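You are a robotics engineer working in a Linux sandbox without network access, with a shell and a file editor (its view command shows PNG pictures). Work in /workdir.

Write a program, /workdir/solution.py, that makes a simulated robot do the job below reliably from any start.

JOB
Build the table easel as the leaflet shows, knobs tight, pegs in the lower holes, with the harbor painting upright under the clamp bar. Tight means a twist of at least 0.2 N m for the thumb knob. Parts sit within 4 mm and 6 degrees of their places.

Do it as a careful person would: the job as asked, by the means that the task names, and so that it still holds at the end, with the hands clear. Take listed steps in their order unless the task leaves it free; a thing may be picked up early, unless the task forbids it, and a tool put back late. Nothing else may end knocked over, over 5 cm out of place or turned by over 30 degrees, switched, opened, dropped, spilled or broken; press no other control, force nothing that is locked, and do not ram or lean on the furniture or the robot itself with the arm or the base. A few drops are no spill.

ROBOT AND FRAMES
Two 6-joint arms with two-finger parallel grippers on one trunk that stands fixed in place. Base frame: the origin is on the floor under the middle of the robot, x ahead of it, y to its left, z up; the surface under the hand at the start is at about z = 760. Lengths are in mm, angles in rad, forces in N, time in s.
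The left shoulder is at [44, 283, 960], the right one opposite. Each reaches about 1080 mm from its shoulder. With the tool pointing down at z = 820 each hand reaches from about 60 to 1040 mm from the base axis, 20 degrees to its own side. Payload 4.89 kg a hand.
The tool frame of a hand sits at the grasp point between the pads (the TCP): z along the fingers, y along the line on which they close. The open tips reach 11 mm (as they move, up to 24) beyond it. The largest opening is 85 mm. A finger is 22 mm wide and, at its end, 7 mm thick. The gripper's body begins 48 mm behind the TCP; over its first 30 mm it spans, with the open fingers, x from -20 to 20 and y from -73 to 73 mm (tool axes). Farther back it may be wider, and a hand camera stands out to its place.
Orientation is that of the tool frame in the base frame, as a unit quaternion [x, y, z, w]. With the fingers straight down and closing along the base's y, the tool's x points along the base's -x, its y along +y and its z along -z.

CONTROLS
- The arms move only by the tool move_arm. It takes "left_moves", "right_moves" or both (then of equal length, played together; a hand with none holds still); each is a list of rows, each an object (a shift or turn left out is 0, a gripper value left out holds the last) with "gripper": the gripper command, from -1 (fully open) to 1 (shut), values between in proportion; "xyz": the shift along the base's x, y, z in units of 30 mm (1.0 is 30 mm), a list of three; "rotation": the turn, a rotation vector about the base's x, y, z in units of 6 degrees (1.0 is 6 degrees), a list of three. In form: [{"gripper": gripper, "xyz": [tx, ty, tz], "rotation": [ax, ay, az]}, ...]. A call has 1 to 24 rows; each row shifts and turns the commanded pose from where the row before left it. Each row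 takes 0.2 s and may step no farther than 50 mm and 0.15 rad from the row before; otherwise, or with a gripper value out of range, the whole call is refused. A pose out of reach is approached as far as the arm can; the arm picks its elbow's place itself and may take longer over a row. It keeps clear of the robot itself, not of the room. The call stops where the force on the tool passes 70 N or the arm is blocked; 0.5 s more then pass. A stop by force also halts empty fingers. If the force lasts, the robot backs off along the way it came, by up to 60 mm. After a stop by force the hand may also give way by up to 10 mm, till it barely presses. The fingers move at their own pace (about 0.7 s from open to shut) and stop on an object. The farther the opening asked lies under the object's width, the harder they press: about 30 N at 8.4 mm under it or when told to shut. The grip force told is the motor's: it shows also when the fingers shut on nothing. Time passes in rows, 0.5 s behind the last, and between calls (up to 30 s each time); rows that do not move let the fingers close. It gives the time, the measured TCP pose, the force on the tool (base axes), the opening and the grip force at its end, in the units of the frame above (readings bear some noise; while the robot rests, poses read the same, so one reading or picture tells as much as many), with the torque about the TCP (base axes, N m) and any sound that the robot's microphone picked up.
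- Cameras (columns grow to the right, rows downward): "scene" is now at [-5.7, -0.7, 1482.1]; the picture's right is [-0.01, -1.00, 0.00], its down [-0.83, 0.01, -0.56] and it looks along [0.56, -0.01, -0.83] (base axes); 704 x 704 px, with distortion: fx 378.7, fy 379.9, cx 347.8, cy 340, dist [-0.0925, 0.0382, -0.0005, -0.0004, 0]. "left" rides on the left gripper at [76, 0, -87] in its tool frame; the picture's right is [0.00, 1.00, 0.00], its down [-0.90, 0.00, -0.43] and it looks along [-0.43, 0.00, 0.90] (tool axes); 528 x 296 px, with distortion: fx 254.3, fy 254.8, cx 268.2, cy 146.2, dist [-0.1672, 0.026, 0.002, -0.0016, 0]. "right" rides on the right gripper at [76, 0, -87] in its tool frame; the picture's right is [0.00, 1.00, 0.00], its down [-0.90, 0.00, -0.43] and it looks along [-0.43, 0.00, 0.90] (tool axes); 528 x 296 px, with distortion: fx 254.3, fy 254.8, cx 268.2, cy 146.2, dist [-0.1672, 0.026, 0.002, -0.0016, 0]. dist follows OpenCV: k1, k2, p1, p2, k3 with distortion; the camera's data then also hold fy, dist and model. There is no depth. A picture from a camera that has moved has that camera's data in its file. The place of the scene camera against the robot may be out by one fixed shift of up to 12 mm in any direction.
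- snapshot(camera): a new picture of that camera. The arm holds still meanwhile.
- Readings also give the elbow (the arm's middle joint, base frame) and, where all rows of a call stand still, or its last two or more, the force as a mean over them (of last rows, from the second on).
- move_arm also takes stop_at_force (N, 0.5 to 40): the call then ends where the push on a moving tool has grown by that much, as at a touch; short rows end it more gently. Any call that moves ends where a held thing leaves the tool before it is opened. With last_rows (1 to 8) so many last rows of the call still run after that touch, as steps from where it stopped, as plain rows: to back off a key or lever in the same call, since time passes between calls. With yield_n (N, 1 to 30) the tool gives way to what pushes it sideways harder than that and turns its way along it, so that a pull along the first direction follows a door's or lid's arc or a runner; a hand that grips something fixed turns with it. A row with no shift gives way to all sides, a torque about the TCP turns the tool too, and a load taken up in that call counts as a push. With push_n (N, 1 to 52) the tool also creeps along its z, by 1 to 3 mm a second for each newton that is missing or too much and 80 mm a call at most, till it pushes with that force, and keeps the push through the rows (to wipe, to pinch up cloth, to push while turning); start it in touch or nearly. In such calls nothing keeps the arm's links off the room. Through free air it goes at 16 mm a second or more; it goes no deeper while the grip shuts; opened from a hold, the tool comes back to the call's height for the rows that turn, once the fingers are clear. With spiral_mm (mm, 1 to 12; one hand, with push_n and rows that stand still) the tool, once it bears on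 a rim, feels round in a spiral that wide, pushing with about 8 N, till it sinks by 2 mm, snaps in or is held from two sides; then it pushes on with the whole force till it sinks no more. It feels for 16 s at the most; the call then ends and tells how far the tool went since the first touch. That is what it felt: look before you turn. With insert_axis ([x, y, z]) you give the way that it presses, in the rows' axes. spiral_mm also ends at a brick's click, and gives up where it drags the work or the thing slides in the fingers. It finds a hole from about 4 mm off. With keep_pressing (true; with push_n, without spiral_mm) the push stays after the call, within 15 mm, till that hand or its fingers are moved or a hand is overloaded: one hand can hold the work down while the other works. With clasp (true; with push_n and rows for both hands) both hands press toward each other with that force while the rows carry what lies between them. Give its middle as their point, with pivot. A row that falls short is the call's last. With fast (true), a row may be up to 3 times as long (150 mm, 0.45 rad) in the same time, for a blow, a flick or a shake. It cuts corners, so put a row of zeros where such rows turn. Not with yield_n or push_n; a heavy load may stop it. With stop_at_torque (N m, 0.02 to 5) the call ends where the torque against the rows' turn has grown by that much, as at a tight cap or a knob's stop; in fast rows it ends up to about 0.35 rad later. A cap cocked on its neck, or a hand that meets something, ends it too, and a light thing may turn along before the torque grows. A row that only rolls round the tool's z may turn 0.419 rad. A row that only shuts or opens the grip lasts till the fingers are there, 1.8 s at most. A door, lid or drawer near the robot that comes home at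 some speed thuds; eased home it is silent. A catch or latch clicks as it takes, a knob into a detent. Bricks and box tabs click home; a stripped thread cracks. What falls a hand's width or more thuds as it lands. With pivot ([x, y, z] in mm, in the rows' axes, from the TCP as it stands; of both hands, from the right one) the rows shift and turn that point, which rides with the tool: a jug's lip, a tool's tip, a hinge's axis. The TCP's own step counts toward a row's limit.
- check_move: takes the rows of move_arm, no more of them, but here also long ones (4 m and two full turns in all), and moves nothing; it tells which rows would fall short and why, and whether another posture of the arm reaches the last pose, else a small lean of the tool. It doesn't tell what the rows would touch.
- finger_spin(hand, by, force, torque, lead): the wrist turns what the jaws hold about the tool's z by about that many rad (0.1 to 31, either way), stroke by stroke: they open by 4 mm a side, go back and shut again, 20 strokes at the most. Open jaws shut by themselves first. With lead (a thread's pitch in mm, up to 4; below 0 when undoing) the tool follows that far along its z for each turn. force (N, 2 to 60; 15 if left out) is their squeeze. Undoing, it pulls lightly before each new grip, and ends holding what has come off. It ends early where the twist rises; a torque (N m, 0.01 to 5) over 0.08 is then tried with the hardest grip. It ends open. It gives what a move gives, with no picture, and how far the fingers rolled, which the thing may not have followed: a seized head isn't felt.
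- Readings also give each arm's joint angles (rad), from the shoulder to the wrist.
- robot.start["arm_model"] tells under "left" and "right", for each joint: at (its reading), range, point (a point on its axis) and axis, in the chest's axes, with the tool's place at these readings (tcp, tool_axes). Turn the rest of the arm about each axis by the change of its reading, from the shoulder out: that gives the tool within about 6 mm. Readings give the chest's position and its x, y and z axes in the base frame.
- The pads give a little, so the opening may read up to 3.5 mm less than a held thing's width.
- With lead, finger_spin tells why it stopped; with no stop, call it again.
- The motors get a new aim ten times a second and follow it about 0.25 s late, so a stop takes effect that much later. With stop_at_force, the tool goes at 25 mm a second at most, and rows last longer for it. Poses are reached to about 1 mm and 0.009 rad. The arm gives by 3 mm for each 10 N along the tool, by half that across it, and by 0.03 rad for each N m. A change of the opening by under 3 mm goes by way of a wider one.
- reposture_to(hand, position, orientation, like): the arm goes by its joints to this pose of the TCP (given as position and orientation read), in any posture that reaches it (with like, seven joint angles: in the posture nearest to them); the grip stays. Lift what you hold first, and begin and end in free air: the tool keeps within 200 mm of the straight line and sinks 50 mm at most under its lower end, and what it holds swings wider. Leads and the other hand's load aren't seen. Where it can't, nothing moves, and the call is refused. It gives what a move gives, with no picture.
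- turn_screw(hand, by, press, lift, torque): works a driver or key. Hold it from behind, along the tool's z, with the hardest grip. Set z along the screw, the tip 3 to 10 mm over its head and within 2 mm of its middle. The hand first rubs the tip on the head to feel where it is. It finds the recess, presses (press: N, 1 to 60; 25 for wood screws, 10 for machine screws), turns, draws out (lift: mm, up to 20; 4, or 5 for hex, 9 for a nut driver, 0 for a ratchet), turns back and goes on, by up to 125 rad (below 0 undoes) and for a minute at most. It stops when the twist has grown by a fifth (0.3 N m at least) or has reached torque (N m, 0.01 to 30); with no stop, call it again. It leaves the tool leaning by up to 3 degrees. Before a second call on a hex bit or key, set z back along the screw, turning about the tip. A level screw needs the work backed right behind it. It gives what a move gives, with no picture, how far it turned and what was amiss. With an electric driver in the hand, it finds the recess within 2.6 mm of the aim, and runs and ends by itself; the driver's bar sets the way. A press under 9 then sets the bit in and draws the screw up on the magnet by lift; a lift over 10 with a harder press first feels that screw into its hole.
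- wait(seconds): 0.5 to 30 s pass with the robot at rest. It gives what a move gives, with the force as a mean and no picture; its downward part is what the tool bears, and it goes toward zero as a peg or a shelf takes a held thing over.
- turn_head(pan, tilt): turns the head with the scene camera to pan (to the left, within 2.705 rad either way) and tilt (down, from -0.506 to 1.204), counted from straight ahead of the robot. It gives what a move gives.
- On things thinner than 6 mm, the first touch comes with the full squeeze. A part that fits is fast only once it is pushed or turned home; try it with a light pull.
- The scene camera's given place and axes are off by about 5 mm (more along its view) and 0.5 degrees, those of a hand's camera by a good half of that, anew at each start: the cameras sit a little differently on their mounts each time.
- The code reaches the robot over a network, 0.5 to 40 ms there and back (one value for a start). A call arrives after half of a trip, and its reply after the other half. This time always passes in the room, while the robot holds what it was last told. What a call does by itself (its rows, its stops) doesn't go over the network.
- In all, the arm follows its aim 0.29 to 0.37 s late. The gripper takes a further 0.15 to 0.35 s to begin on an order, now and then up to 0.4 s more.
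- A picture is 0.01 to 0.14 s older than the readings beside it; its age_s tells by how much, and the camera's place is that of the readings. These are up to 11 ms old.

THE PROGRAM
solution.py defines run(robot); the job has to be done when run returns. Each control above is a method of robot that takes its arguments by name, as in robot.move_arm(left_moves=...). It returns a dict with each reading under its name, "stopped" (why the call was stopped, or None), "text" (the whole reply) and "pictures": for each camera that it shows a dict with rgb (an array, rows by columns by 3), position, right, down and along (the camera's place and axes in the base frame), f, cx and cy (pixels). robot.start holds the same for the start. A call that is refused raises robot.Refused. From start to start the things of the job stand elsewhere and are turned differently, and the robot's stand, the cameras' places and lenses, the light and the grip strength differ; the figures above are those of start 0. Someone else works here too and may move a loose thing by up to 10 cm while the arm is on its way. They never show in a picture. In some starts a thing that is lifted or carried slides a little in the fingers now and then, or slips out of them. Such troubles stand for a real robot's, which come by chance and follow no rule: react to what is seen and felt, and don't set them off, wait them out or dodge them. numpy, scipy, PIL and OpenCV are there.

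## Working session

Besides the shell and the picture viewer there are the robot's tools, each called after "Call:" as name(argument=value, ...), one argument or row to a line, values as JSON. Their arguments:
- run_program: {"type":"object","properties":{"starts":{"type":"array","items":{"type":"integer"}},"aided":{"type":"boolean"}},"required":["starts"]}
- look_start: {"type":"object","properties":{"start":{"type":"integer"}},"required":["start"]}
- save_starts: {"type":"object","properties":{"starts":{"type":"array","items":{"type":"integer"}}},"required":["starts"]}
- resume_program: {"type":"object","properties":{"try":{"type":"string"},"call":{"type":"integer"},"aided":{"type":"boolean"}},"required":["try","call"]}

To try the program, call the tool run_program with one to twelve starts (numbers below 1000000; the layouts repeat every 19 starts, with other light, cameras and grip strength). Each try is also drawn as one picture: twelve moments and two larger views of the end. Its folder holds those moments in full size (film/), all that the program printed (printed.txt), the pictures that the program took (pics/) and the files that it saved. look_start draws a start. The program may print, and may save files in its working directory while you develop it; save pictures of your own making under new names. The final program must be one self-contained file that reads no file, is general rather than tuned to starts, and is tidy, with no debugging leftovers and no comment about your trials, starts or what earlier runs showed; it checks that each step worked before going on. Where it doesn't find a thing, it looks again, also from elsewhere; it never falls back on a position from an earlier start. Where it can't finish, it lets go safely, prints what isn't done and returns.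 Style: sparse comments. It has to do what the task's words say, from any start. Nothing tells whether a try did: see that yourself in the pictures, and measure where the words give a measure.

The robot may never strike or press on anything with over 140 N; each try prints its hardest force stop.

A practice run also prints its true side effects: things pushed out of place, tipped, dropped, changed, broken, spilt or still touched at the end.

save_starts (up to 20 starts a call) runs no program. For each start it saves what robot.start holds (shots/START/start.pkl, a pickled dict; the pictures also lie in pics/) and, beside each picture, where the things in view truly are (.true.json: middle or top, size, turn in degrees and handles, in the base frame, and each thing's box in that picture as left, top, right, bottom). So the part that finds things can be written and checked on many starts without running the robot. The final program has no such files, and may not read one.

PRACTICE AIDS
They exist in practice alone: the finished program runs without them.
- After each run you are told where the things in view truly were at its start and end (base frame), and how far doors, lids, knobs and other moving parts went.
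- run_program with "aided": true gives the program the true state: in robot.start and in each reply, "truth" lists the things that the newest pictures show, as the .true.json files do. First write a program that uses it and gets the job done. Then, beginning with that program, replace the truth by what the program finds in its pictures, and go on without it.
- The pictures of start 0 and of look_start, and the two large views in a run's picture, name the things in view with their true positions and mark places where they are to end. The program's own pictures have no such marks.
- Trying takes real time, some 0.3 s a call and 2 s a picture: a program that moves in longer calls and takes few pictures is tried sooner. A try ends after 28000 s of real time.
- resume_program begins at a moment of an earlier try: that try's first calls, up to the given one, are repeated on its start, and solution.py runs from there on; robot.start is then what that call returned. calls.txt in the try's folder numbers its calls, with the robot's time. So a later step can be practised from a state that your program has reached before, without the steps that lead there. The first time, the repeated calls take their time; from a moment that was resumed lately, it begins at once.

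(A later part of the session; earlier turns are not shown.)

```bash
cd /workdir; cat dev/p5_fit.py
```

```text
# ---------------------------------------------------------------- fitting a shape to pictures

CHANNELS = np.array([[0.3, 0.5, 0.2], [2.0, -2.0, 0.0], [0.0, -1.6, 1.6]], np.float32).T


def edge_evidence(part, T, view, reach):
    """Looks across each visible edge point for steps in colour; offsets are in pixels, outward."""
    shape, eye = part.shape, apply(inv(T), view.eye)
    sight = eye - shape.points
    distance = np.linalg.norm(sight, axis=1)
    sight /= distance[:, None]
    pixel = distance / view.K[0, 0]
    turned = np.column_stack([(sight * shape.first).sum(1), (sight * shape.second).sum(1)])
    outline = (turned[:, 0] > 0) != (turned[:, 1] > 0)
    crease = (turned * shape.widths > 4 * pixel[:, None]).all(1)
    across = np.cross(shape.tangents, sight)
    seen = np.select([shape.kinds == CORNER, shape.kinds == ROUND], [outline | crease, outline], turned[:, 0] > 0.3)
    i = np.flatnonzero(seen & (np.linalg.norm(across, axis=1) > 0.4))
    i = i[view.inside(view.project(apply(T, shape.points[i])), 5)]
    i = i[~shape.opaque.hides(eye, shape.points[i] + 0.3 * (shape.first[i] + shape.second[i]))]
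    i = i[~(view.blockers + view.others(part)).hides(view.eye, apply(T, shape.points[i] + 2.5 * sight[i]))]
    if len(i) < 3:
        return None
    points, pixel, kinds = shape.points[i], pixel[i], shape.kinds[i]
    across = across[i] / np.linalg.norm(across[i], axis=1)[:, None]
    outward = shape.second[i] + shape.first[i] * (kinds < RIM)[:, None]
    across *= np.sign((across * outward).sum(1))[:, None]
    along = shape.tangents[i] * np.minimum(shape.lengths[i] / 3, 2 * pixel)[:, None]
    uv, uv_out, uv_on = view.project(apply(T, np.stack([points, points + across * pixel[:, None], points + along])))
    offsets = np.arange(-reach - 2.5, reach + 2.6, 0.5)
    line = uv[:, None] + (uv_out - uv)[:, None] * offsets[:, None]
    profile = sum(view.sample(view.rgb, line + k * (uv_on - uv)[:, None]) for k in (-1, 0, 1)) @ CHANNELS / 3
    like = np.zeros(line.shape[:2], np.float32)
    for colour in np.unique(shape.colours[i]):
        these = shape.colours[i] == colour
        like[these] = view.sample(view.likeness(list(COLOURS)[int(colour)]), line[these])
    change = profile[:, 4:] - profile[:, :-4]
    slope = np.linalg.norm(change, axis=2) / (profile[:, :, 0].mean(1, keepdims=True) + 10)
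    before, here, after = slope[:, 2:-4], slope[:, 3:-3], slope[:, 4:-2]
    at = offsets[5:-5] + 0.25 * (before - after) / np.minimum(before + after - 2 * here, -1e-6)
    strength = ((here >= before) & (here > after)) * here ** 2 / (here ** 2 + 0.12 ** 2)
    within, beyond = 0.1 + 0.9 * like[:, :-10], like[:, 10:]
    role = np.where(kinds == CORNER, np.where(outline[i], ROUND, CORNER), kinds)[:, None]
    strength *= np.select([role == ROUND, role == RIM, role == CORNER, role == BORDER],
                          [within * (1 - 0.3 * beyond), within * np.where(change[:, 3:-3, 0] < 0, 1, 0.5),
                           0.8 * within * beyond, within * (1 - 0.8 * beyond)], 0.8)
    behind = view.others(part, shape.colour).hides(view.eye, apply(T, points + 2 * across - 150 * sight[i]))
    telling = np.where(role[:, 0] == ROUND, 1 - 0.75 * behind, role[:, 0] != CORNER)
    return points, across, pixel, np.clip(at, -reach - 1, reach + 1), strength, role[:, 0], shape.lengths[i] / pixel, telling


class Fit:
    """A part's pose as found in pictures, with how well they bear it out."""

    def __init__(self, part, start, views, spread, reaches=(8, 4, 2.5), about=None):
        """spread is the doubt in start, in mm along and degrees about the axes of a frame on the part."""
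        self.T, self.proof = start, part.shape.proof
        self.support = self.weakest = self.merit = self.length = 0.0
        prior = np.diag(1 / np.r_[spread[:3], np.radians(spread[3:])] ** 2)
        about = pose(part.shape.middle) if about is None else about
        for reach in reaches:
            found = [e for e in (edge_evidence(part, self.T, view, reach) for view in views) if e]
            if not found:
                return
            points, across, pixel, at, strength, role, lengths, telling = map(np.concatenate, zip(*found))
            pull = across @ about[:3, :3]
            levers = np.hstack([pull, np.cross(apply(inv(about), points), pull)]) / pixel[:, None]
            moved = inv(start @ about) @ self.T @ about
            moved, step = np.r_[moved[:3, 3], rotvec(moved[:3, :3])], np.zeros(6)
            trust = np.minimum(lengths / 4, 1) * np.choose(role.astype(int), [0.4, 1, 1.5, 0.7, 1.2])
            for blur in np.geomspace(reach / 1.8, max(0.7, reach / 5), 7):
                near = strength * np.exp(-0.5 * ((at - (levers @ step)[:, None]) / blur) ** 2)
                total = near.sum(1) + 1e-9
                weights = trust * total / (total + 0.2) / max(1.0, blur) ** 2
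                step = np.linalg.solve(levers.T @ (levers * weights[:, None]) + prior,
                                       levers.T @ (weights * (near * at).sum(1) / total) - prior @ moved)
            self.T = self.T @ about @ small(step) @ inv(about)
        slop = np.maximum(1.0, part.shape.slop / pixel)[:, None]
        match = (strength * np.exp(-0.5 * ((at - (levers @ step)[:, None]) / slop) ** 2)).max(1)
        lengths = lengths * telling
        self.length = lengths.sum()
        self.support = match @ lengths / max(self.length, 1e-6)
        self.merit = (match - 0.3) @ (lengths * np.where(role >= RIM, 2, 1))
        shares = across ** 4 * lengths[:, None]
        self.weakest = ((match @ shares + 10 * self.support) / (shares.sum(0) + 10)).min()

    @property
    def good(self):
        return self.length > 30 and self.support > self.proof and self.weakest > 0.7 * self.proof

    @property
    def refuted(self):
        return self.length > 60 and min(self.support, 1.7 * self.weakest) < 0.7 * self.proof


def colour_map(part, views, grid):
    """How far the views agree that the points of the grid have the part's colour, leaving out what is known."""
    total = weights = np.zeros(grid.shape[:2])
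    for view in views:
        uv = view.project(grid)
        free = view.uncovered(part) * view.clear_of(view.others(part), grid[0, 0, 2] - 2)
        weight = view.sample(free, uv) * 250 ** 2 / ((grid - view.eye) ** 2).sum(-1)
        total, weights = total + weight * view.sample(view.likeness(part.shape.filling), uv), weights + weight
    return (total / (weights + 0.05)).astype(np.float32) ** 2


def blobs(evidence, grid, length, width, count):
    """The best places and headings for a rectangle of this size that is filled inside and empty around."""
    step = grid[1, 0, 0] - grid[0, 0, 0]
    half = int(length / 2 / step) + 8
    i, j = np.mgrid[-half:half + 1, -half:half + 1] * step
    best, yaws = np.full(evidence.shape, -1.0), np.zeros(evidence.shape)
    for yaw in np.arange(0, 180, 4 if length > 60 else 20):
        c, s = np.cos(np.radians(yaw)), np.sin(np.radians(yaw))
        u, v = np.abs(c * i + s * j) - length / 2, np.abs(c * j - s * i) - width / 2
        zones = (u < -1) & (v < -1), (u < 0) & (v > 2) & (v < 9), (v < 0) & (u > 1) & (u < 10)
        kernel = sum(share * zone / zone.sum() for share, zone in zip((1, -0.5, -0.5), zones))
        score = cv2.filter2D(evidence, -1, kernel.astype(np.float32), borderType=cv2.BORDER_CONSTANT)
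        yaws[score > best] = yaw
        best = np.maximum(best, score)
    found = []
    for _ in range(count):
        at = np.unravel_index(best.argmax(), best.shape)
        if best[at] < max([0.15] + [0.6 * score for score, _, _ in found]):
            break
        found.append((best[at], grid[at], yaws[at]))
        best[np.linalg.norm(grid - grid[at], axis=-1) < max(20, width)] = -1
    return found


def nearest_views(views, point, count):
    seeing = [v for v in views if v.inside(v.project(point), -40)]
    return sorted(seeing, key=lambda v: np.linalg.norm(v.eye - point) + 200 * (not v.inside(v.project(point))))[:count]


def lying(shape, middle, rotation):
    return pose(middle - rotation @ shape.middle, rotation)


def upside_down(T, views):
    """Whether the painting's sea, the bluest band of the picture, is seen where this pose has its sky."""
    band, blueness, count = level_grid((-60, 60), (16, 32), 4, 3.0), 0.0, 100.0
    for view in nearest_views([v for v in views if angle_between(v.eye - T[:3, 3], T[:3, 2]) < 70], T[:3, 3], 4):
        red, blue, _ = view.tones()
        spots = [view.project(apply(frame, band)) for frame in (T, T @ HALF_TURN)]
        seen = view.sample(view.unblocked(), spots[0]) * view.sample(view.unblocked(), spots[1])
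        blueness += (seen * (view.sample(blue - red, spots[0]) - view.sample(blue - red, spots[1]))).sum()
        count += seen.sum()
    return blueness / count > 0.06


def densest(part, near, views):
    """The point near here on which the views agree as the heart of a small thing of the part's colour."""
    cloud = near + np.array(list(itertools.product(np.arange(-27, 28, 2.0), repeat=3)))
    colour, score = part.shape.colour, 0.0
    for view in views:
        blurred = cv2.GaussianBlur(view.likeness(colour) * view.uncovered(part), (0, 0),
                                   7 * view.K[0, 0] / np.linalg.norm(view.eye - near))
        score = score + view.sample(blurred, view.project(cloud).reshape(28, -1, 2)).ravel()
    return cloud[score.argmax()]


def buried(part, points, views):
    """Which of the points lie under the table or inside a known thing."""
    return (points[:, 2] < TABLE - 4 - part.shape.size / 50) | views[0].others(part).grown(-4).contains(points)


def loose_fit(part, T, views, reaches):
    fit = Fit(part, T, views, (10, 10, 10, 12, 12, 12), reaches)
    if views and buried(part, apply(fit.T, part.shape.points), views).mean() > 0.04:
        fit.support, fit.merit = 0.0, fit.merit - 0.3 * fit.length
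    return fit


def identify(part, starts, views):
    """The best fit among all the ways in which the part may lie at about these poses."""
    shape, views = part.shape, nearest_views(views, apply(starts[0], part.shape.middle), 6)
    rough = max((loose_fit(part, T, views, (10, 5, 3)) for T in starts), key=lambda fit: fit.merit)
    middles, along = [apply(rough.T, shape.middle)], rough.T[:3, :3] @ shape.attitudes[0].T @ X
    frame = turn(Z, heading(along)) @ turn(Y, (angle_between(along, Z) - 90) * (shape.size > 60))
    if shape is KNOB and views:
        middles.append(densest(part, middles[0], views))
    fits = sorted((loose_fit(part, lying(shape, middle, frame @ attitude), views, (6, 3))
                   for middle in middles for attitude in shape.attitudes), key=lambda fit: -fit.merit)
    return max((loose_fit(part, fit.T, views, (4, 2.5)) for fit in fits[:4]), key=lambda fit: fit.merit)


def search(part, views, x, y, lifts=(2, 14)):
    """The part's best fit in this stretch of the table, apart from the things that are known; else None."""
    shape = part.shape
    length, width, height = np.abs(shape.attitudes[0]) @ (shape.high - shape.low)
    grid = level_grid(x, y, TABLE + np.mean(lifts) + min(height, 24) / 2, 2.0)
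    best, best_worth = None, 0.0
    for score, place, yaw in blobs(colour_map(part, views, grid), grid, length, width, 3):
        middles = [vec(*place[:2], TABLE + lift + height / 2) for lift in lifts]
        fit = identify(part, [lying(shape, middle, turn(Z, yaw) @ shape.attitudes[0]) for middle in middles], views)
        if fit.good and fit.merit * score > best_worth:
            best, best_worth = fit, fit.merit * score
    return best


def samples(ends, count=9):
    return np.linspace(ends[..., 0, :], ends[..., 1, :], count, axis=-2)


def drawn(view, lines, thickness):
    picture = np.zeros(view.size[::-1], np.uint8)
    cv2.polylines(picture, (16 * lines[view.inside(lines, -30).all(1)]).astype(np.int32), False, 255, thickness, cv2.LINE_AA, 4)
    return picture.astype(np.float32) / 255


def new_edges(part, view):
    """The straight edges that touch the part's colour and belong to no known thing, and a map of nearness to them."""
    detector, logs = cv2.createLineSegmentDetector(quant=1.2), np.log(view.rgb + 12)
    levels = 110 * (logs.mean(2) - 3.2), 128 + 150 * (logs[..., 0] - logs[..., 2] - 0.4)
    found = [detector.detect(np.clip(level, 0, 255).astype(np.uint8))[0] for level in levels]
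    edges = np.vstack([[[[0, 0, 1, 1]]]] + [lines for lines in found if lines is not None]).reshape(-1, 2, 2)
    hidden = 1 - view.unblocked() * view.clear_of(view.others(part, LEAFLET.colour))
    known = hidden.copy()
    for thing in set(view.things) - {part}:
        shape = thing.shape
        seen = ~view.others(part).hides(view.eye, apply(thing.T, shape.points + 0.5 * (shape.first + shape.second)))
        step = shape.tangents * shape.lengths[:, None] / 2
        known += drawn(view, view.project(apply(thing.T, np.stack([shape.points - step, shape.points + step], 1)[seen])), 3)
    spots, spans = samples(edges), edges[:, 1] - edges[:, 0]
    lengths = np.linalg.norm(spans, axis=1)
    across = (spans[:, ::-1] * (2, -2) / lengths[:, None])[:, None]
    contrast = np.abs((view.sample(logs, spots + across) - view.sample(logs, spots - across)).mean(1)).max(1)
    coloured = cv2.dilate(view.likeness(part.shape.colour), np.ones((5, 5)))
    edges = edges[(lengths > 12) & (contrast > 0.07) & (view.sample(np.minimum(known, 1), spots).mean(1) < 0.7)
                  & (view.sample(coloured, spots).mean(1) > 0.6)]
    nearness = np.minimum(2.2 * cv2.GaussianBlur(drawn(view, edges, 1), (0, 0), 1.3), 1)
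    return edges, nearness - 0.4 * (1 - coloured) * view.unblocked() * view.clear_of(view.others(part))


def edges_in_space(part, views, edges, traces, space):
    """The lines in this space on which most views agree, the best first."""
    rays = {view: view.rays(ends).reshape(-1, 2, 3) @ view.T[:3, :3].T for view, ends in zip(views, edges) if len(ends)}
    planes = {view: np.cross(ends[:, 0], ends[:, 1]) for view, ends in rays.items()}
    lines = [np.zeros((0, 2, 3))]
    for a, b in itertools.permutations(rays, 2):
        depths = (planes[b] @ (b.eye - a.eye))[:, None, None] / (np.einsum("jk,iek->jie", planes[b], rays[a]) + 1e-12)
        lines.append((a.eye + depths[..., None] * rays[a])[(depths > 100).all(2)])
    lines = np.vstack(lines)
    lines = lines[space.contains(lines[:, 0]) & space.contains(lines[:, 1])]
    lengths = np.linalg.norm(lines[:, 1] - lines[:, 0], axis=1)
    keep = (lengths > 25) & (lengths < part.shape.size + 10) & ~views[0].others(part).grown(3).contains(lines.mean(1))
    lines, lengths = lines[keep][:30000], lengths[keep][:30000]
    if len(lines):
        votes = sum(view.sample(trace, view.project(samples(lines))).mean(1) for view, trace in zip(views, traces))
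        worth = (votes - 1.5) * np.sqrt(lengths)
        while worth.max() > 0:
            start, end = lines[worth.argmax()]
            worth[np.linalg.norm(np.cross(lines - start, unit(end - start)), axis=2).max(1) < 8] = 0
            yield start, end


def poses_along(part, start, end, views, traces):
    """The likeliest poses that put an edge of the part on this line and let it rest on something."""
    shape, things = part.shape, views[0].others(part)
    corners = np.flatnonzero(shape.kinds == CORNER)
    anchors = [inv(pose(shape.points[i], axes(shape.first[i], shape.tangents[i]))) for i in corners[::2]
               if shape is PAINTING or abs(shape.tangents[i] @ shape.attitudes[0][0]) > 0.9]
    turns = np.array([pose(rotation=turn(Z, roll) @ turn(X, flip)) for roll in range(0, 360, 15) for flip in (0, 180)])
    poses = (pose((start + end) / 2, axes(np.cross(Z, end - start), end - start)) @ turns[:, None] @ anchors).reshape(-1, 4, 4)
    probes, scores, found = np.random.default_rng(0).choice(len(shape.points), 110, replace=False), 0.0, []
    points = shape.points[probes] @ poses[:, :3, :3].swapaxes(1, 2) + poses[:, None, :3, 3]
    for view, trace in zip(views, traces):
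        sight = (view.eye - poses[:, None, :3, 3]) @ poses[:, :3, :3] - shape.points[probes]
        first, second = ((sight * normals[probes]).sum(2) > 0 for normals in (shape.first, shape.second))
        seen = first | second & (shape.kinds[probes] == CORNER)
        scores = scores + ((view.sample(trace, view.project(points)) - 0.15) * seen).sum(1)
    for i in np.argsort(-scores)[:1000]:
        middle = apply(poses[i], shape.middle)
        if len(found) < 5 and all(np.linalg.norm(np.cross(middle - other, unit(end - start))) > 6 for other, _ in found):
            resting = points[i, :, 2].min() < TABLE + 20 or things.grown(5).contains(points[i]).any()
            if resting and buried(part, points[i], views).mean() < 0.05:
                found.append((middle, poses[i]))
    return [T for _, T in found]


def search_by_edges(part, views, space):
    """The best fit of a long part that may lie at any slant, and on things of its own colour; else None."""
    starts, (edges, traces) = [], zip(*(new_edges(part, view) for view in views))
    for start, end in itertools.islice(edges_in_space(part, views, edges, traces, space), 10):
        near = nearest_views(views, (start + end) / 2, 6)
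        starts += poses_along(part, start, end, near, [traces[views.index(view)] for view in near]) if near else []
    fits = [loose_fit(part, T, nearest_views(views, apply(T, part.shape.middle), 6), (6, 3)) for T in starts]
    fits = [identify(part, [fit.T], views) for fit in sorted(fits, key=lambda fit: -fit.merit)[:3]] + fits
    return max((fit for fit in fits if fit.good), key=lambda fit: fit.merit, default=None)


def find_leaflet(view):
    """The standing sheet, by its outline in the scene picture."""
    slope = turn(X, -27)
    across, up = np.linspace(-195, 195, 16), np.linspace(15, 282, 10)
    outline = [(u, v, 0, out) for u in across for v, out in ((0, -1), (297, 1))]
    outline += [(u, v, out, 0) for v in up for u, out in ((-210, -1), (210, 1))]
    inner, outer = (np.array([slope @ vec(u + k * du, 0, v + k * dv) for u, v, du, dv in outline]) for k in (-6, 6))
    places = level_grid((600, 1150), (-350, 350), TABLE + 6, 6.0).reshape(-1, 1, 3)
    light, best = np.log(cv2.GaussianBlur(view.rgb[..., 1], (0, 0), 1.0) + 4), (0.0, None)
    for yaw in range(-102, -77, 4):
        a, b = (view.project(places + points @ turn(Z, yaw).T) for points in (inner, outer))
        step = np.clip(view.sample(light, a) - view.sample(light, b), -0.3, 0.3)
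        scores = (np.maximum(step, -0.5 * step) * view.sample(view.likeness("white"), a)).mean(1)
        if scores.max() > best[0]:
            best = scores.max(), pose(places[scores.argmax(), 0] - 6 * Z, turn(Z, yaw))
    return best[1] if best[0] > 0.08 else None
```

```bash
cd /workdir; cat dev/p6_arm.py
```

```text
# ---------------------------------------------------------------- arms

class Arm:
    def __init__(self, cell, name):
        self.cell, self.name = cell, name
        self.side = 1 if name == "left" else -1
        self.chain = Chain(cell.robot.start["arm_model"][name], np.array(cell.reading["chest position"]))
        self.link_solids = self.chain.solids()
        self.camera = Camera()
        self.aim, self.parking = self.tool, pose((420, 420 * self.side, 1010), DOWN)
        self.parked = self.solid_at(self.parking).grown(14)
        self.held, self.grip, self.held_width = None, np.eye(4), 0.0

    def read(self, what):
        return np.array(self.cell.reading[f"{self.name}_{what}"], float)

    @property
    def other(self):
        return self.cell.arms["right" if self.name == "left" else "left"]

    @property
    def tool(self):
        return pose(self.read("position"), Rotation.from_quat(self.read("orientation")).as_matrix())

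    @property
    def width(self):
        return int(np.clip(np.round(self.read("width")), 0, 85))

    @property
    def joints(self):
        return self.read("joint angles")[Chain.MOVING]

    @property
    def grasp(self):
        return Grasp(inv(self.grip), self.held_width)

    def links(self, q):
        frames = self.chain.links(q)
        return [solid.at(frames[i]) for i, solid in self.link_solids]

    def solid(self):
        return sum(self.links(self.joints), hand_solid(self.width).at(self.tool))

    def solid_at(self, tool):
        q = self.chain.solve(tool)
        return sum([] if q is None else self.links(q), hand_solid(self.width).at(tool))

    def surroundings(self, without=(), other_arm=True):
        things = self.cell.obstacles(without=(self.held, *without))
        return things + self.other.solid().grown(14) if other_arm else things

    def clearance(self, tool, things, width=None, q=None, load=None):
        """The least gap between the arm at this pose and the given things; very negative when out of reach."""
        q = self.chain.solve(tool) if q is None else q
        if self.chain.margin(q) < 0.04:
            return -100.0
        upper, fore, *wrist = self.links(q)
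        hand = hand_solid(self.width if width is None else width).at(tool)
        if load is not None:
            hand += load.at(tool)
        return min(hand.distance(things), sum(wrist, fore).distance(things) - 8, 3 * hand.distance(fore + upper) - 12)

    def slack(self, tool, things, width):
        """Like clearance, but the pads may come four times as near."""
        q = self.chain.solve(tool)
        if self.chain.margin(q) < 0.12:
            return -100.0
        upper, fore, *wrist = self.links(q)
        return min(hand_slack(tool, things, width), sum(wrist, fore).distance(things) - 10,
                   HOUSING.at(tool).distance(fore + upper) - 12)

    def load(self):
        return self.held.solid().at(inv(self.tool)) if self.held else None

    def command(self, rows, **options):
        stopped = self.cell.call("move_arm", **{self.name + "_moves": rows}, **options)["stopped"]
        if stopped or gap(self.aim, self.tool)[0] > 8:
            self.aim = self.tool
        self.confirm_hold()
        return stopped

    def play(self, poses, **options):
        """Runs through the poses; gives the reason if it was stopped."""
        for first in range(0, len(poses), 24):
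            rows = []
            for T in poses[first:first + 24]:
                rows.append({"xyz": ((T[:3, 3] - self.aim[:3, 3]) / 30).tolist(),
                             "rotation": (np.degrees(rotvec(T[:3, :3] @ self.aim[:3, :3].T)) / 6).tolist()})
                self.aim = T
            stopped = self.command(rows, **options)
            if stopped:
                return stopped
        return None

    def trim(self):
        """Takes in half of the arm's present error; all of it would set the sticking joints hunting."""
        self.aim = between(self.aim, self.tool, 0.5)

    def glide(self, goal, step=20.0, **options):
        self.trim()
        return self.play(straight(self.aim, goal, step), **options)

    def slide(self, shift, step=20.0, **options):
        return self.play(straight(self.aim, shifted(self.aim, shift), step), **options)

    def settle(self, goal, point=None, within=0.5):
        """Goes to the goal and works off what the point that rides with the tool is then out by."""
        point = goal[:3, 3] if point is None else point
        self.trim()
        self.play(straight(self.aim, goal, 10.0) + [goal])
        for _ in range(3):
            miss = point - apply(self.tool @ inv(goal), point)
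            if np.linalg.norm(miss) < within:
                break
            self.play([shifted(self.aim, 0.7 * miss)] * 2)

    def open_to(self, width):
        self.command([{"gripper": float(np.clip((42.5 - width) / 43.2, -1, 1)) if width < 85 else -1.0}])

    def shut(self):
        self.command([{"gripper": 1.0}])
        return float(self.read("width"))

    def confirm_hold(self):
        if self.held and self.read("width") < self.held_width - min(3.0, 0.6 * self.held_width):
            part, self.held = self.held, None
            part.lost = True
            raise Trouble(f"the {part.name} slipped out of the fingers")

    def leg(self, start, goal, free):
        """Poses along a line, with the wrist turning the way that its joints allow; None if it is not free."""
        qa, qb = self.chain.solve(start), self.chain.solve(goal)
        if qa is None or qb is None:
            return None
        count = int(max(2, gap(start, goal)[0] / 28, np.abs(qb - qa)[3:].sum() / 0.11)) + 1
        poses = [None] * count
        for i in sorted(range(count), key=lambda i: (i % 4 != 2, i)):
            s = (i + 1) / count
            blend = qa + (qb - qa) * s
            T = pose(start[:3, 3] + (goal[:3, 3] - start[:3, 3]) * s, self.chain.forward(blend)[:3, :3])
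            q = self.chain.solve(T)
            if q is None or np.abs(q - blend).max() > 1.0 or not free(T, q):
                return None
            poses[i] = T
        return poses[:-1] + [goal]

    def escapes(self, end, free, random):
        """Poses around a tight spot that can be reached from it."""
        shifts = (random.uniform([-150, -100, -20], [20, 100, 120]) - random.uniform(0, 110) * end[:3, 2] for _ in range(200))
        spots = (shifted(end, shift * random.uniform(0.4, 1)) for shift in shifts)
        return list(itertools.islice((T for T in spots if free(T) and self.leg(end, T, free)), 8)) or [end]

    def detours(self, start, goal, free):
        yield []
        top = max(start[2, 3], goal[2, 3])
        for rise, back in [(0, 0), (50, 0), (0, 90), (120, 0), (60, 90), (200, 0), (130, 130), (280, 50)]:
            ends = [pose(vec(T[0, 3] - back, T[1, 3], top + rise), T[:3, :3]) for T in (start, goal)]
            yield ends
            yield ends[:1]
            yield ends[1:]
        random = np.random.default_rng(0)
        escapes = [self.escapes(T, free, random) for T in (start, goal)]
        for _ in range(120):
            outs = [spots[random.integers(len(spots))] for spots in escapes]
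            middle = pose(random.uniform([420, -250, 930], [680, 250, 1180]) + 200 * self.side * Y,
                          turn(Z, random.uniform(-90, 90)) @ DOWN)
            yield outs if random.random() < 0.3 else [outs[0], middle, outs[1]]

    def route(self, goal):
        things, load, start = self.surroundings(), self.load(), self.tool
        ends = [(T[:3, 3], self.clearance(T, things, load=load)) for T in (start, goal)]
        if ends[1][1] < 0:
            return None

        def free(T, q=None):
            margin = min(max(room, -4) - 1 + 0.1 * np.linalg.norm(T[:3, 3] - end) for end, room in ends)
            return self.clearance(T, things, q=q, load=load) >= min(16.0, margin)

        for detour in self.detours(start, goal, free):
            if not all(free(T) for T in detour):
                continue
            legs = []
            for a, b in zip([start] + detour, detour + [goal]):
                if max(gap(a, b)) > 0.01:
                    legs.append(self.leg(a, b, free))
                    if legs[-1] is None:
                        break
            else:
                return legs
        return None

    def ease_out(self):
        """Feels its way out of a spot that is too tight for any route to start from."""
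        things, load = self.surroundings(), self.load()
        shifts = [10 * unit(way) for way in itertools.product((-1, 0, 1), repeat=3) if any(way)]
        for _ in range(5):
            if self.clearance(self.tool, things, load=load) > -4:
                return
            best = max(shifts, key=lambda shift: self.clearance(shifted(self.tool, shift), things, load=load) + 0.2 * shift[2])
            log("ease out", self.name, self.clearance(self.tool, things, load=load), best)
            if self.slide(best, 2.5, stop_at_force=5.0):
                return

    def travel_to_any(self, goals):
        """Goes to the first of the goals to which there is a free way; tells whether there was one."""
        self.ease_out()
        for goal in goals[:8]:
            legs = self.route(goal)
            if legs is not None:
                self.follow(legs, goal)
                return True
        return False

    def travel(self, goal):
        if not self.travel_to_any([goal]):
            raise Trouble(f"the {self.name} hand has no free way")

    def follow(self, legs, goal):
        self.trim()
        poses = [self.aim]
        for leg in legs:
            for i, T in enumerate(leg):
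                poses += straight(poses[-1], T, 15.0 if i in (0, len(leg) - 1) else 45.0)
            poses.append(poses[-1])
        stopped = self.play(poses[1:])
        off, tilt = gap(self.tool, goal)
        if stopped or off > 8 or tilt > 3:
            self.cell.call("wait", seconds=1.0)
            self.confirm_hold()
            raise Trouble(f"the {self.name} hand did not arrive ({stopped or 'it fell short'})")

    def park(self):
        """Makes way for the other arm; with a load it stays over the table."""
        if self.held:
            spots = [apply(self.cell.leaflet.T, (-self.side * aside, -190, up)) for aside in (400, 320) for up in (200, 280)]
            goals = [pose(spot, turn(Z, yaw) @ self.tool[:3, :3]) for spot in spots for yaw in (0, 35 * self.side)]
        else:
            goals = [self.parking]
        if max(gap(self.tool, goals[0])) > 10 and not self.travel_to_any(goals):
            raise Trouble(f"the {self.name} hand cannot make way")


def hand_slack(tool, things, width):
    return min(4 * pads(round(width)).at(tool).distance(things, 5), (linkage(round(width)) + HOUSING).at(tool).distance(things, 20))


def backed(tool, distance):
    return shifted(tool, -distance * tool[:3, 2])


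def between(A, B, share):
    twist = Rotation.from_rotvec(rotvec(B[:3, :3] @ A[:3, :3].T) * share).as_matrix()
    return pose(A[:3, 3] + (B[:3, 3] - A[:3, 3]) * share, twist @ A[:3, :3])


def straight(start, goal, step):
    distance, degrees = gap(start, goal)
    count = int(max(distance / step, degrees / min(8.0, 0.4 * step))) + 1
    return [between(start, goal, (i + 1) / count) for i in range(count)]


def looking_at(target, yaw, tilt, distance):
    """The tool pose whose camera looks at the target, leaning from the vertical toward the heading yaw."""
    rotation = turn(Z, yaw) @ turn(Y, CAMERA_PITCH - tilt) @ DOWN
    return pose(target - rotation @ (MOUNT[:3, 2] * distance + CAMERA_AT), rotation)
```

```bash
cd /workdir; cat dev/p7_cell.py
```

```text
# ---------------------------------------------------------------- what is known of the table

# Survey targets (ahead of the leaflet's foot, to the hand's side) with the camera's heading, lean and distance.
SURVEY = [(-150, 130, 0, 10, 340), (-150, 400, 0, 10, 340), (-190, 440, -90, 25, 290), (-200, 480, 0, 55, 260),
          (-190, 440, 90, 35, 270), (-220, 130, 55, 35, 300), (-270, 300, 0, 25, 310)]
RESTING = (3, 3, 2, 3, 3, 3)


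class Part:
    def __init__(self, name, shape, T=None):
        self.name, self.shape, self.T = name, shape, T
        self.carried, self.placed, self.lost = [], False, False
        self.failures, self.barred, self.leeway = [], [], 0.0

    @property
    def middle(self):
        return apply(self.T, self.shape.middle)

    def family(self):
        return [self] + [member for part in self.carried for member in part.family()]

    def solid(self):
        return sum((part.shape.solid.at(part.T) for part in self.family()), Boxes())

    def points_near(self, focus, radius):
        shape = self.shape
        points = apply(self.T, shape.points + 0.8 * (shape.first + shape.second))
        distances = np.linalg.norm(points - focus, axis=1)
        points = points[distances <= max(radius, np.sort(distances)[30])]
        return points[np.linspace(0, len(points) - 1, 45).astype(int)]

    def move(self, T):
        """Sets the pose, and takes along what is mounted on the part."""
        change = T @ inv(self.T)
        for part in self.family():
            part.T = rigid(change @ part.T)


def level(T, shape, height):
    """The pose of a shape that lies flat at this height, with its front toward the robot."""
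    yaw = (heading(T[:3, 0]) + 180) % 180 - 180
    return pose(vec(*apply(T, shape.middle)[:2], height), turn(Z, yaw))


class Cell:
    def __init__(self, robot):
        self.robot, self.reading = robot, robot.start
        self.arms = {name: Arm(self, name) for name in ("left", "right")}
        self.leaflet, self.boards, self.fixtures = Part("leaflet", LEAFLET), [], Boxes()
        self.unknown = box((380, 1500), (-1000, 1000), (TABLE, TABLE + 70))
        self.base, self.rail, self.ledge = Part("base", BASE), Part("socket rail", RAIL), Part("ledge", LEDGE)
        self.clamp, self.top = Part("clamp bar", CLAMP), Part("top rail", TOP)
        self.painting = Part("painting", PAINTING)
        self.posts, self.pegs, self.knobs = ([Part(name, shape) for _ in range(2)] for name, shape in (
            ("post", POST), ("peg", PEG), ("knob", KNOB)))
        self.parts = [self.base, self.rail, self.ledge, *self.posts, self.top, self.clamp, self.painting,
                      *self.pegs, *self.knobs]

    def call(self, name, **arguments):
        try:
            reply = getattr(self.robot, name)(**arguments)
        except self.robot.Refused as refusal:
            for arm in self.arms.values():
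                arm.aim = arm.tool
            raise Trouble(f"{name} was refused ({refusal})") from refusal
        if "left_position" in reply:
            self.reading = reply
        for arm in self.arms.values():
            if arm.held:
                arm.held.move(arm.tool @ arm.grip)
        return reply

    def obstacles(self, without=(), table=True):
        things = self.unknown + self.fixtures
        if table:
            things += box((380, 1500), (-1000, 1000), (TABLE - 100, TABLE))
        if self.leaflet.T is not None:
            surroundings = (box((-900, 900), (55, 700), (0, 28)) + box((-900, 900), (190, 700), (0, 400))
                            + box((830, 1000), (-900, 700), (-300, 900)))
            things += (LEAFLET.solid.grown(4) + surroundings).at(self.leaflet.T)
        return sum((part.shape.solid.at(part.T) for part in self.known(without)), things)

    def known(self, without=()):
        left_out = [member for part in self.parts if part.lost or part in without for member in part.family()]
        return [part for part in self.parts if part.T is not None and part not in left_out]

    def things(self):
        return {part: part.shape.opaque.at(part.T) for part in self.known() + [self.leaflet]}

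    def snap(self, *arms):
        self.call("wait", seconds=0.5)
        views = []
        for arm in self.arms.values():
            arm.confirm_hold()
        for arm in arms:
            picture = self.call("snapshot", camera=arm.name)["pictures"][arm.name]
            blockers = (pads(arm.width) + linkage(arm.width)).at(arm.tool).grown(1.2) + arm.other.solid().grown(2)
            views.append(View(picture, arm.camera, blockers, self.things()))
        return views

    def find_leaflet(self):
        for pan, tilt in ((0.0, 0.8), (0.3, 0.7), (-0.3, 0.7)):
            self.call("turn_head", pan=pan, tilt=tilt)
            view = View(self.call("snapshot", camera="scene")["pictures"]["scene"], Camera(), Boxes(), {})
            learn_cloth([view])
            self.leaflet.T = find_leaflet(view)
            if self.leaflet.T is not None:
                return view
        raise Trouble("the leaflet that marks the workplace was not found")

    def sweep(self, arm, swing=0):
        """Pictures of this arm's half of the table."""
        views = []
        for ahead, aside, yaw, tilt, distance in SURVEY:
            target = apply(self.leaflet.T, (-aside * arm.side, ahead + swing, 0))
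            if arm.travel_to_any([looking_at(target, swing - yaw * arm.side, tilt, distance)]):
                views += self.snap(arm)
        arm.park()
        return views

    def table(self):
        x, y = self.leaflet.T[:2, 3]
        return (x - 400, x + 130), (y - 700, y + 700)

    def survey(self):
        for arm in self.arms.values():
            arm.open_to(85)
            arm.park()
        scene, views = self.find_leaflet(), []
        for arm in self.arms.values():
            own = []
            for swing in (0, 25, -25):
                own += self.sweep(arm, swing)
                learn_cloth(own)
                if calibrate(own):
                    break
            views += own
        self.leaflet.T = Fit(self.leaflet, self.leaflet.T, views + [scene], (15, 15, 1, 1, 0.5, 2), (14, 8, 4)).T
        found, swings = {}, [30, -30]
        for part in self.parts + [Part("board", BOARD) for _ in range(2)]:
            while True:
                for view in views:
                    view.things.update(found)
                fit = search(part, views, *self.table())
                log("search", part.name, fit and vec(fit.support, fit.weakest, *apply(fit.T, part.shape.middle)))
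                if not swings or fit and fit.support > 1.3 * fit.proof:
                    break
                swing = swings.pop()
                views += [view for arm in self.arms.values() for view in self.sweep(arm, swing)]
            if fit:
                part.T = level(fit.T, BOARD, TABLE) if part.shape is BOARD else fit.T
                found[part] = part.shape.opaque.at(part.T)
            elif part.shape is not BOARD:
                raise Trouble(f"the {part.name} was not found")
        for board in (part for part in found if part.shape is BOARD):
            with_rack = np.linalg.norm(board.middle - self.painting.middle) < 200
            self.fixtures += (BOARD.solid + (KNOB_BOARD_RESTS if with_rack else POST_BOARD_RESTS)).at(board.T)
            self.boards.append(board.T)
        self.unknown = Boxes()

    def viewpoints(self, arm, parts, focus, distance, radius, unlike=(), avoid=Boxes(), hidden=Boxes(), normal=Z):
        """Tool poses for pictures of the parts near the focus, best first, from other sides than the eyes given."""
        groups = [part.points_near(focus, radius) for part in parts]
        points, firsts = np.vstack(groups), np.cumsum([0] + [len(group) for group in groups[:-1]])
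        things, hiding = arm.surroundings() + avoid.grown(14), sum(self.things().values(), arm.other.solid() + hidden)
        goals, counts, angles, efforts = [], [], [], []
        for yaw, tilt, farther in itertools.product(range(-180, 180, 20), (15, 35, 52, 68), (1.0, 1.3, 1.7)):
            goal = looking_at(focus, yaw, tilt, distance * farther)
            q = arm.chain.solve(goal)
            if arm.chain.margin(q) < 0.15 or arm.clearance(goal, things, 85, q) < 18:
                continue
            camera = goal @ MOUNT
            local = apply(inv(camera), points)
            seen = (np.abs(local[:, :2]) < local[:, 2:] * (1.1, 0.56)).all(1)
            seen &= ~(hiding + (pads(85) + linkage(85)).at(goal)).hides(camera[:3, 3], points)
            goals.append(goal)
            counts.append(np.add.reduceat(seen.astype(float), firsts))
            angles.append(min([angle_between(focus - eye, camera[:3, 2]) for eye in unlike] + [55]) / 55)
            efforts.append(np.abs(q - arm.joints).sum() / 25 + 0.6 * (farther - 1) + 0.1 * (tilt > 60)
                           + 0.15 * (abs(yaw) > 110 and tilt > 20) + ramp(angle_between(-camera[:3, 2], normal), 58, 100))
        if not goals:
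            return []
        shares = (np.array(counts) / np.maximum(np.max(counts, 0), 1)).mean(1)
        return [goals[i] for i in np.argsort(efforts - shares * (0.6 + np.array(angles)))]

    def look(self, arm, parts, focus, distance, radius, count=2, normal=Z):
        views = []
        if arm.width < 80:
            arm.open_to(85)
        for _ in range(count):
            eyes = [view.eye for view in views]
            if arm.travel_to_any(self.viewpoints(arm, parts, focus, distance, radius, eyes, normal=normal)):
                views += self.snap(arm)
        return views

    def track(self, part, views, spread=RESTING, about=None):
        """Follows a small shift of the part; tells whether it is still about where it was."""
        fit = Fit(part, part.T, views, spread, (10, 5, 2.5), about)
        log("track", part.name, fit, part.T)
        if fit.good:
            part.move(fit.T)
        return fit.good

    def holder(self, part):
        return next((arm for arm in self.arms.values() if arm.held is part), None)

    def free_arm(self, point):
        return max((arm for arm in self.arms.values() if not arm.held), key=lambda arm: arm.side * point[1])

    def examine(self, part):
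        """Takes a close look at a loose part; tells whether it is about where it was thought to be."""
        size, arm = part.shape.size, self.free_arm(part.middle)
        part.lost = False
        arm.other.park()
        views = self.look(arm, [part], part.middle, 165 + size / 5, size, 3 if part.shape is KNOB else 2)
        fit = Fit(part, part.T, views, RESTING, (10, 5, 2.5))
        log("track", part.name, fit, part.T)
        if views and not part.carried:
            rival = identify(part, [part.T], views)
            log("rival", part.name, rival, part.T, fit.merit, rival.merit)
            if rival.good and (not fit.good or rival.merit > 1.08 * fit.merit + 10):
                fit = rival
        part.lost = not fit.good
        if fit.good:
            part.move(fit.T @ HALF_TURN if part is self.painting and upside_down(fit.T, views) else fit.T)
        return fit.good

    def candidates(self, part, views, x, y):
        """The best fit of the part over this stretch of the table, then the next best."""
        for _ in range(2):
            fits = [search(part, views, x, y, lifts) for lifts in ((2, 14), (BASE_HEIGHT, BASE_HEIGHT + FLANGE))]
            if part.shape.size > 60:
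                fits.append(search_by_edges(part, views[-14:], box(x, y, (TABLE - 3, TABLE + 320))))
            [log("refind", part.name, fit, part.T, fit and fit.merit) for fit in fits]
            fit = max((fit for fit in fits if fit and fit.length > 90), key=lambda fit: fit.merit, default=None)
            if fit is None:
                return
            yield fit
            decoy = Part("decoy", part.shape, fit.T)
            for view in views:
                view.things[decoy] = part.shape.solid.at(fit.T).grown(3)

    def refind(self, part):
        """Looks for a part that has been moved or has fallen: first nearby, then all over the table."""
        for arm in self.arms.values():
            arm.park()
        part.lost, views, corners = True, [], part.solid().corners()
        place, low, high = vec(*part.middle[:2], TABLE + 15), corners.min(0) - 100, corners.max(0) + 100
        if high[2] > TABLE + 250 and part.carried:
            self.unknown = box((low[0], high[0]), (low[1], high[1]), (TABLE, high[2] - 100))
        for stage in range(3):
            part.move(lying(part.shape, place, part.shape.attitudes[0]))
            for arm in (arm for arm in self.arms.values() if not arm.held):
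                arm.other.park()
                count = 4 if arm is self.free_arm(place) else 2
                views += self.sweep(arm, 30 * (stage - 1)) if stage else self.look(arm, [part], place, 320, 200, count)
            for fit in self.candidates(part, views, *(self.table() if stage else place[:2, None] + (-260, 260))):
                part.move(fit.T)
                self.unknown = Boxes()
                if self.examine(part):
                    return
        part.move(lying(part.shape, place, part.shape.attitudes[0]))
        raise Trouble(f"the {part.name} is not to be found")

    def inspect(self, part):
        if part.lost or not self.examine(part):
            self.refind(part)
```

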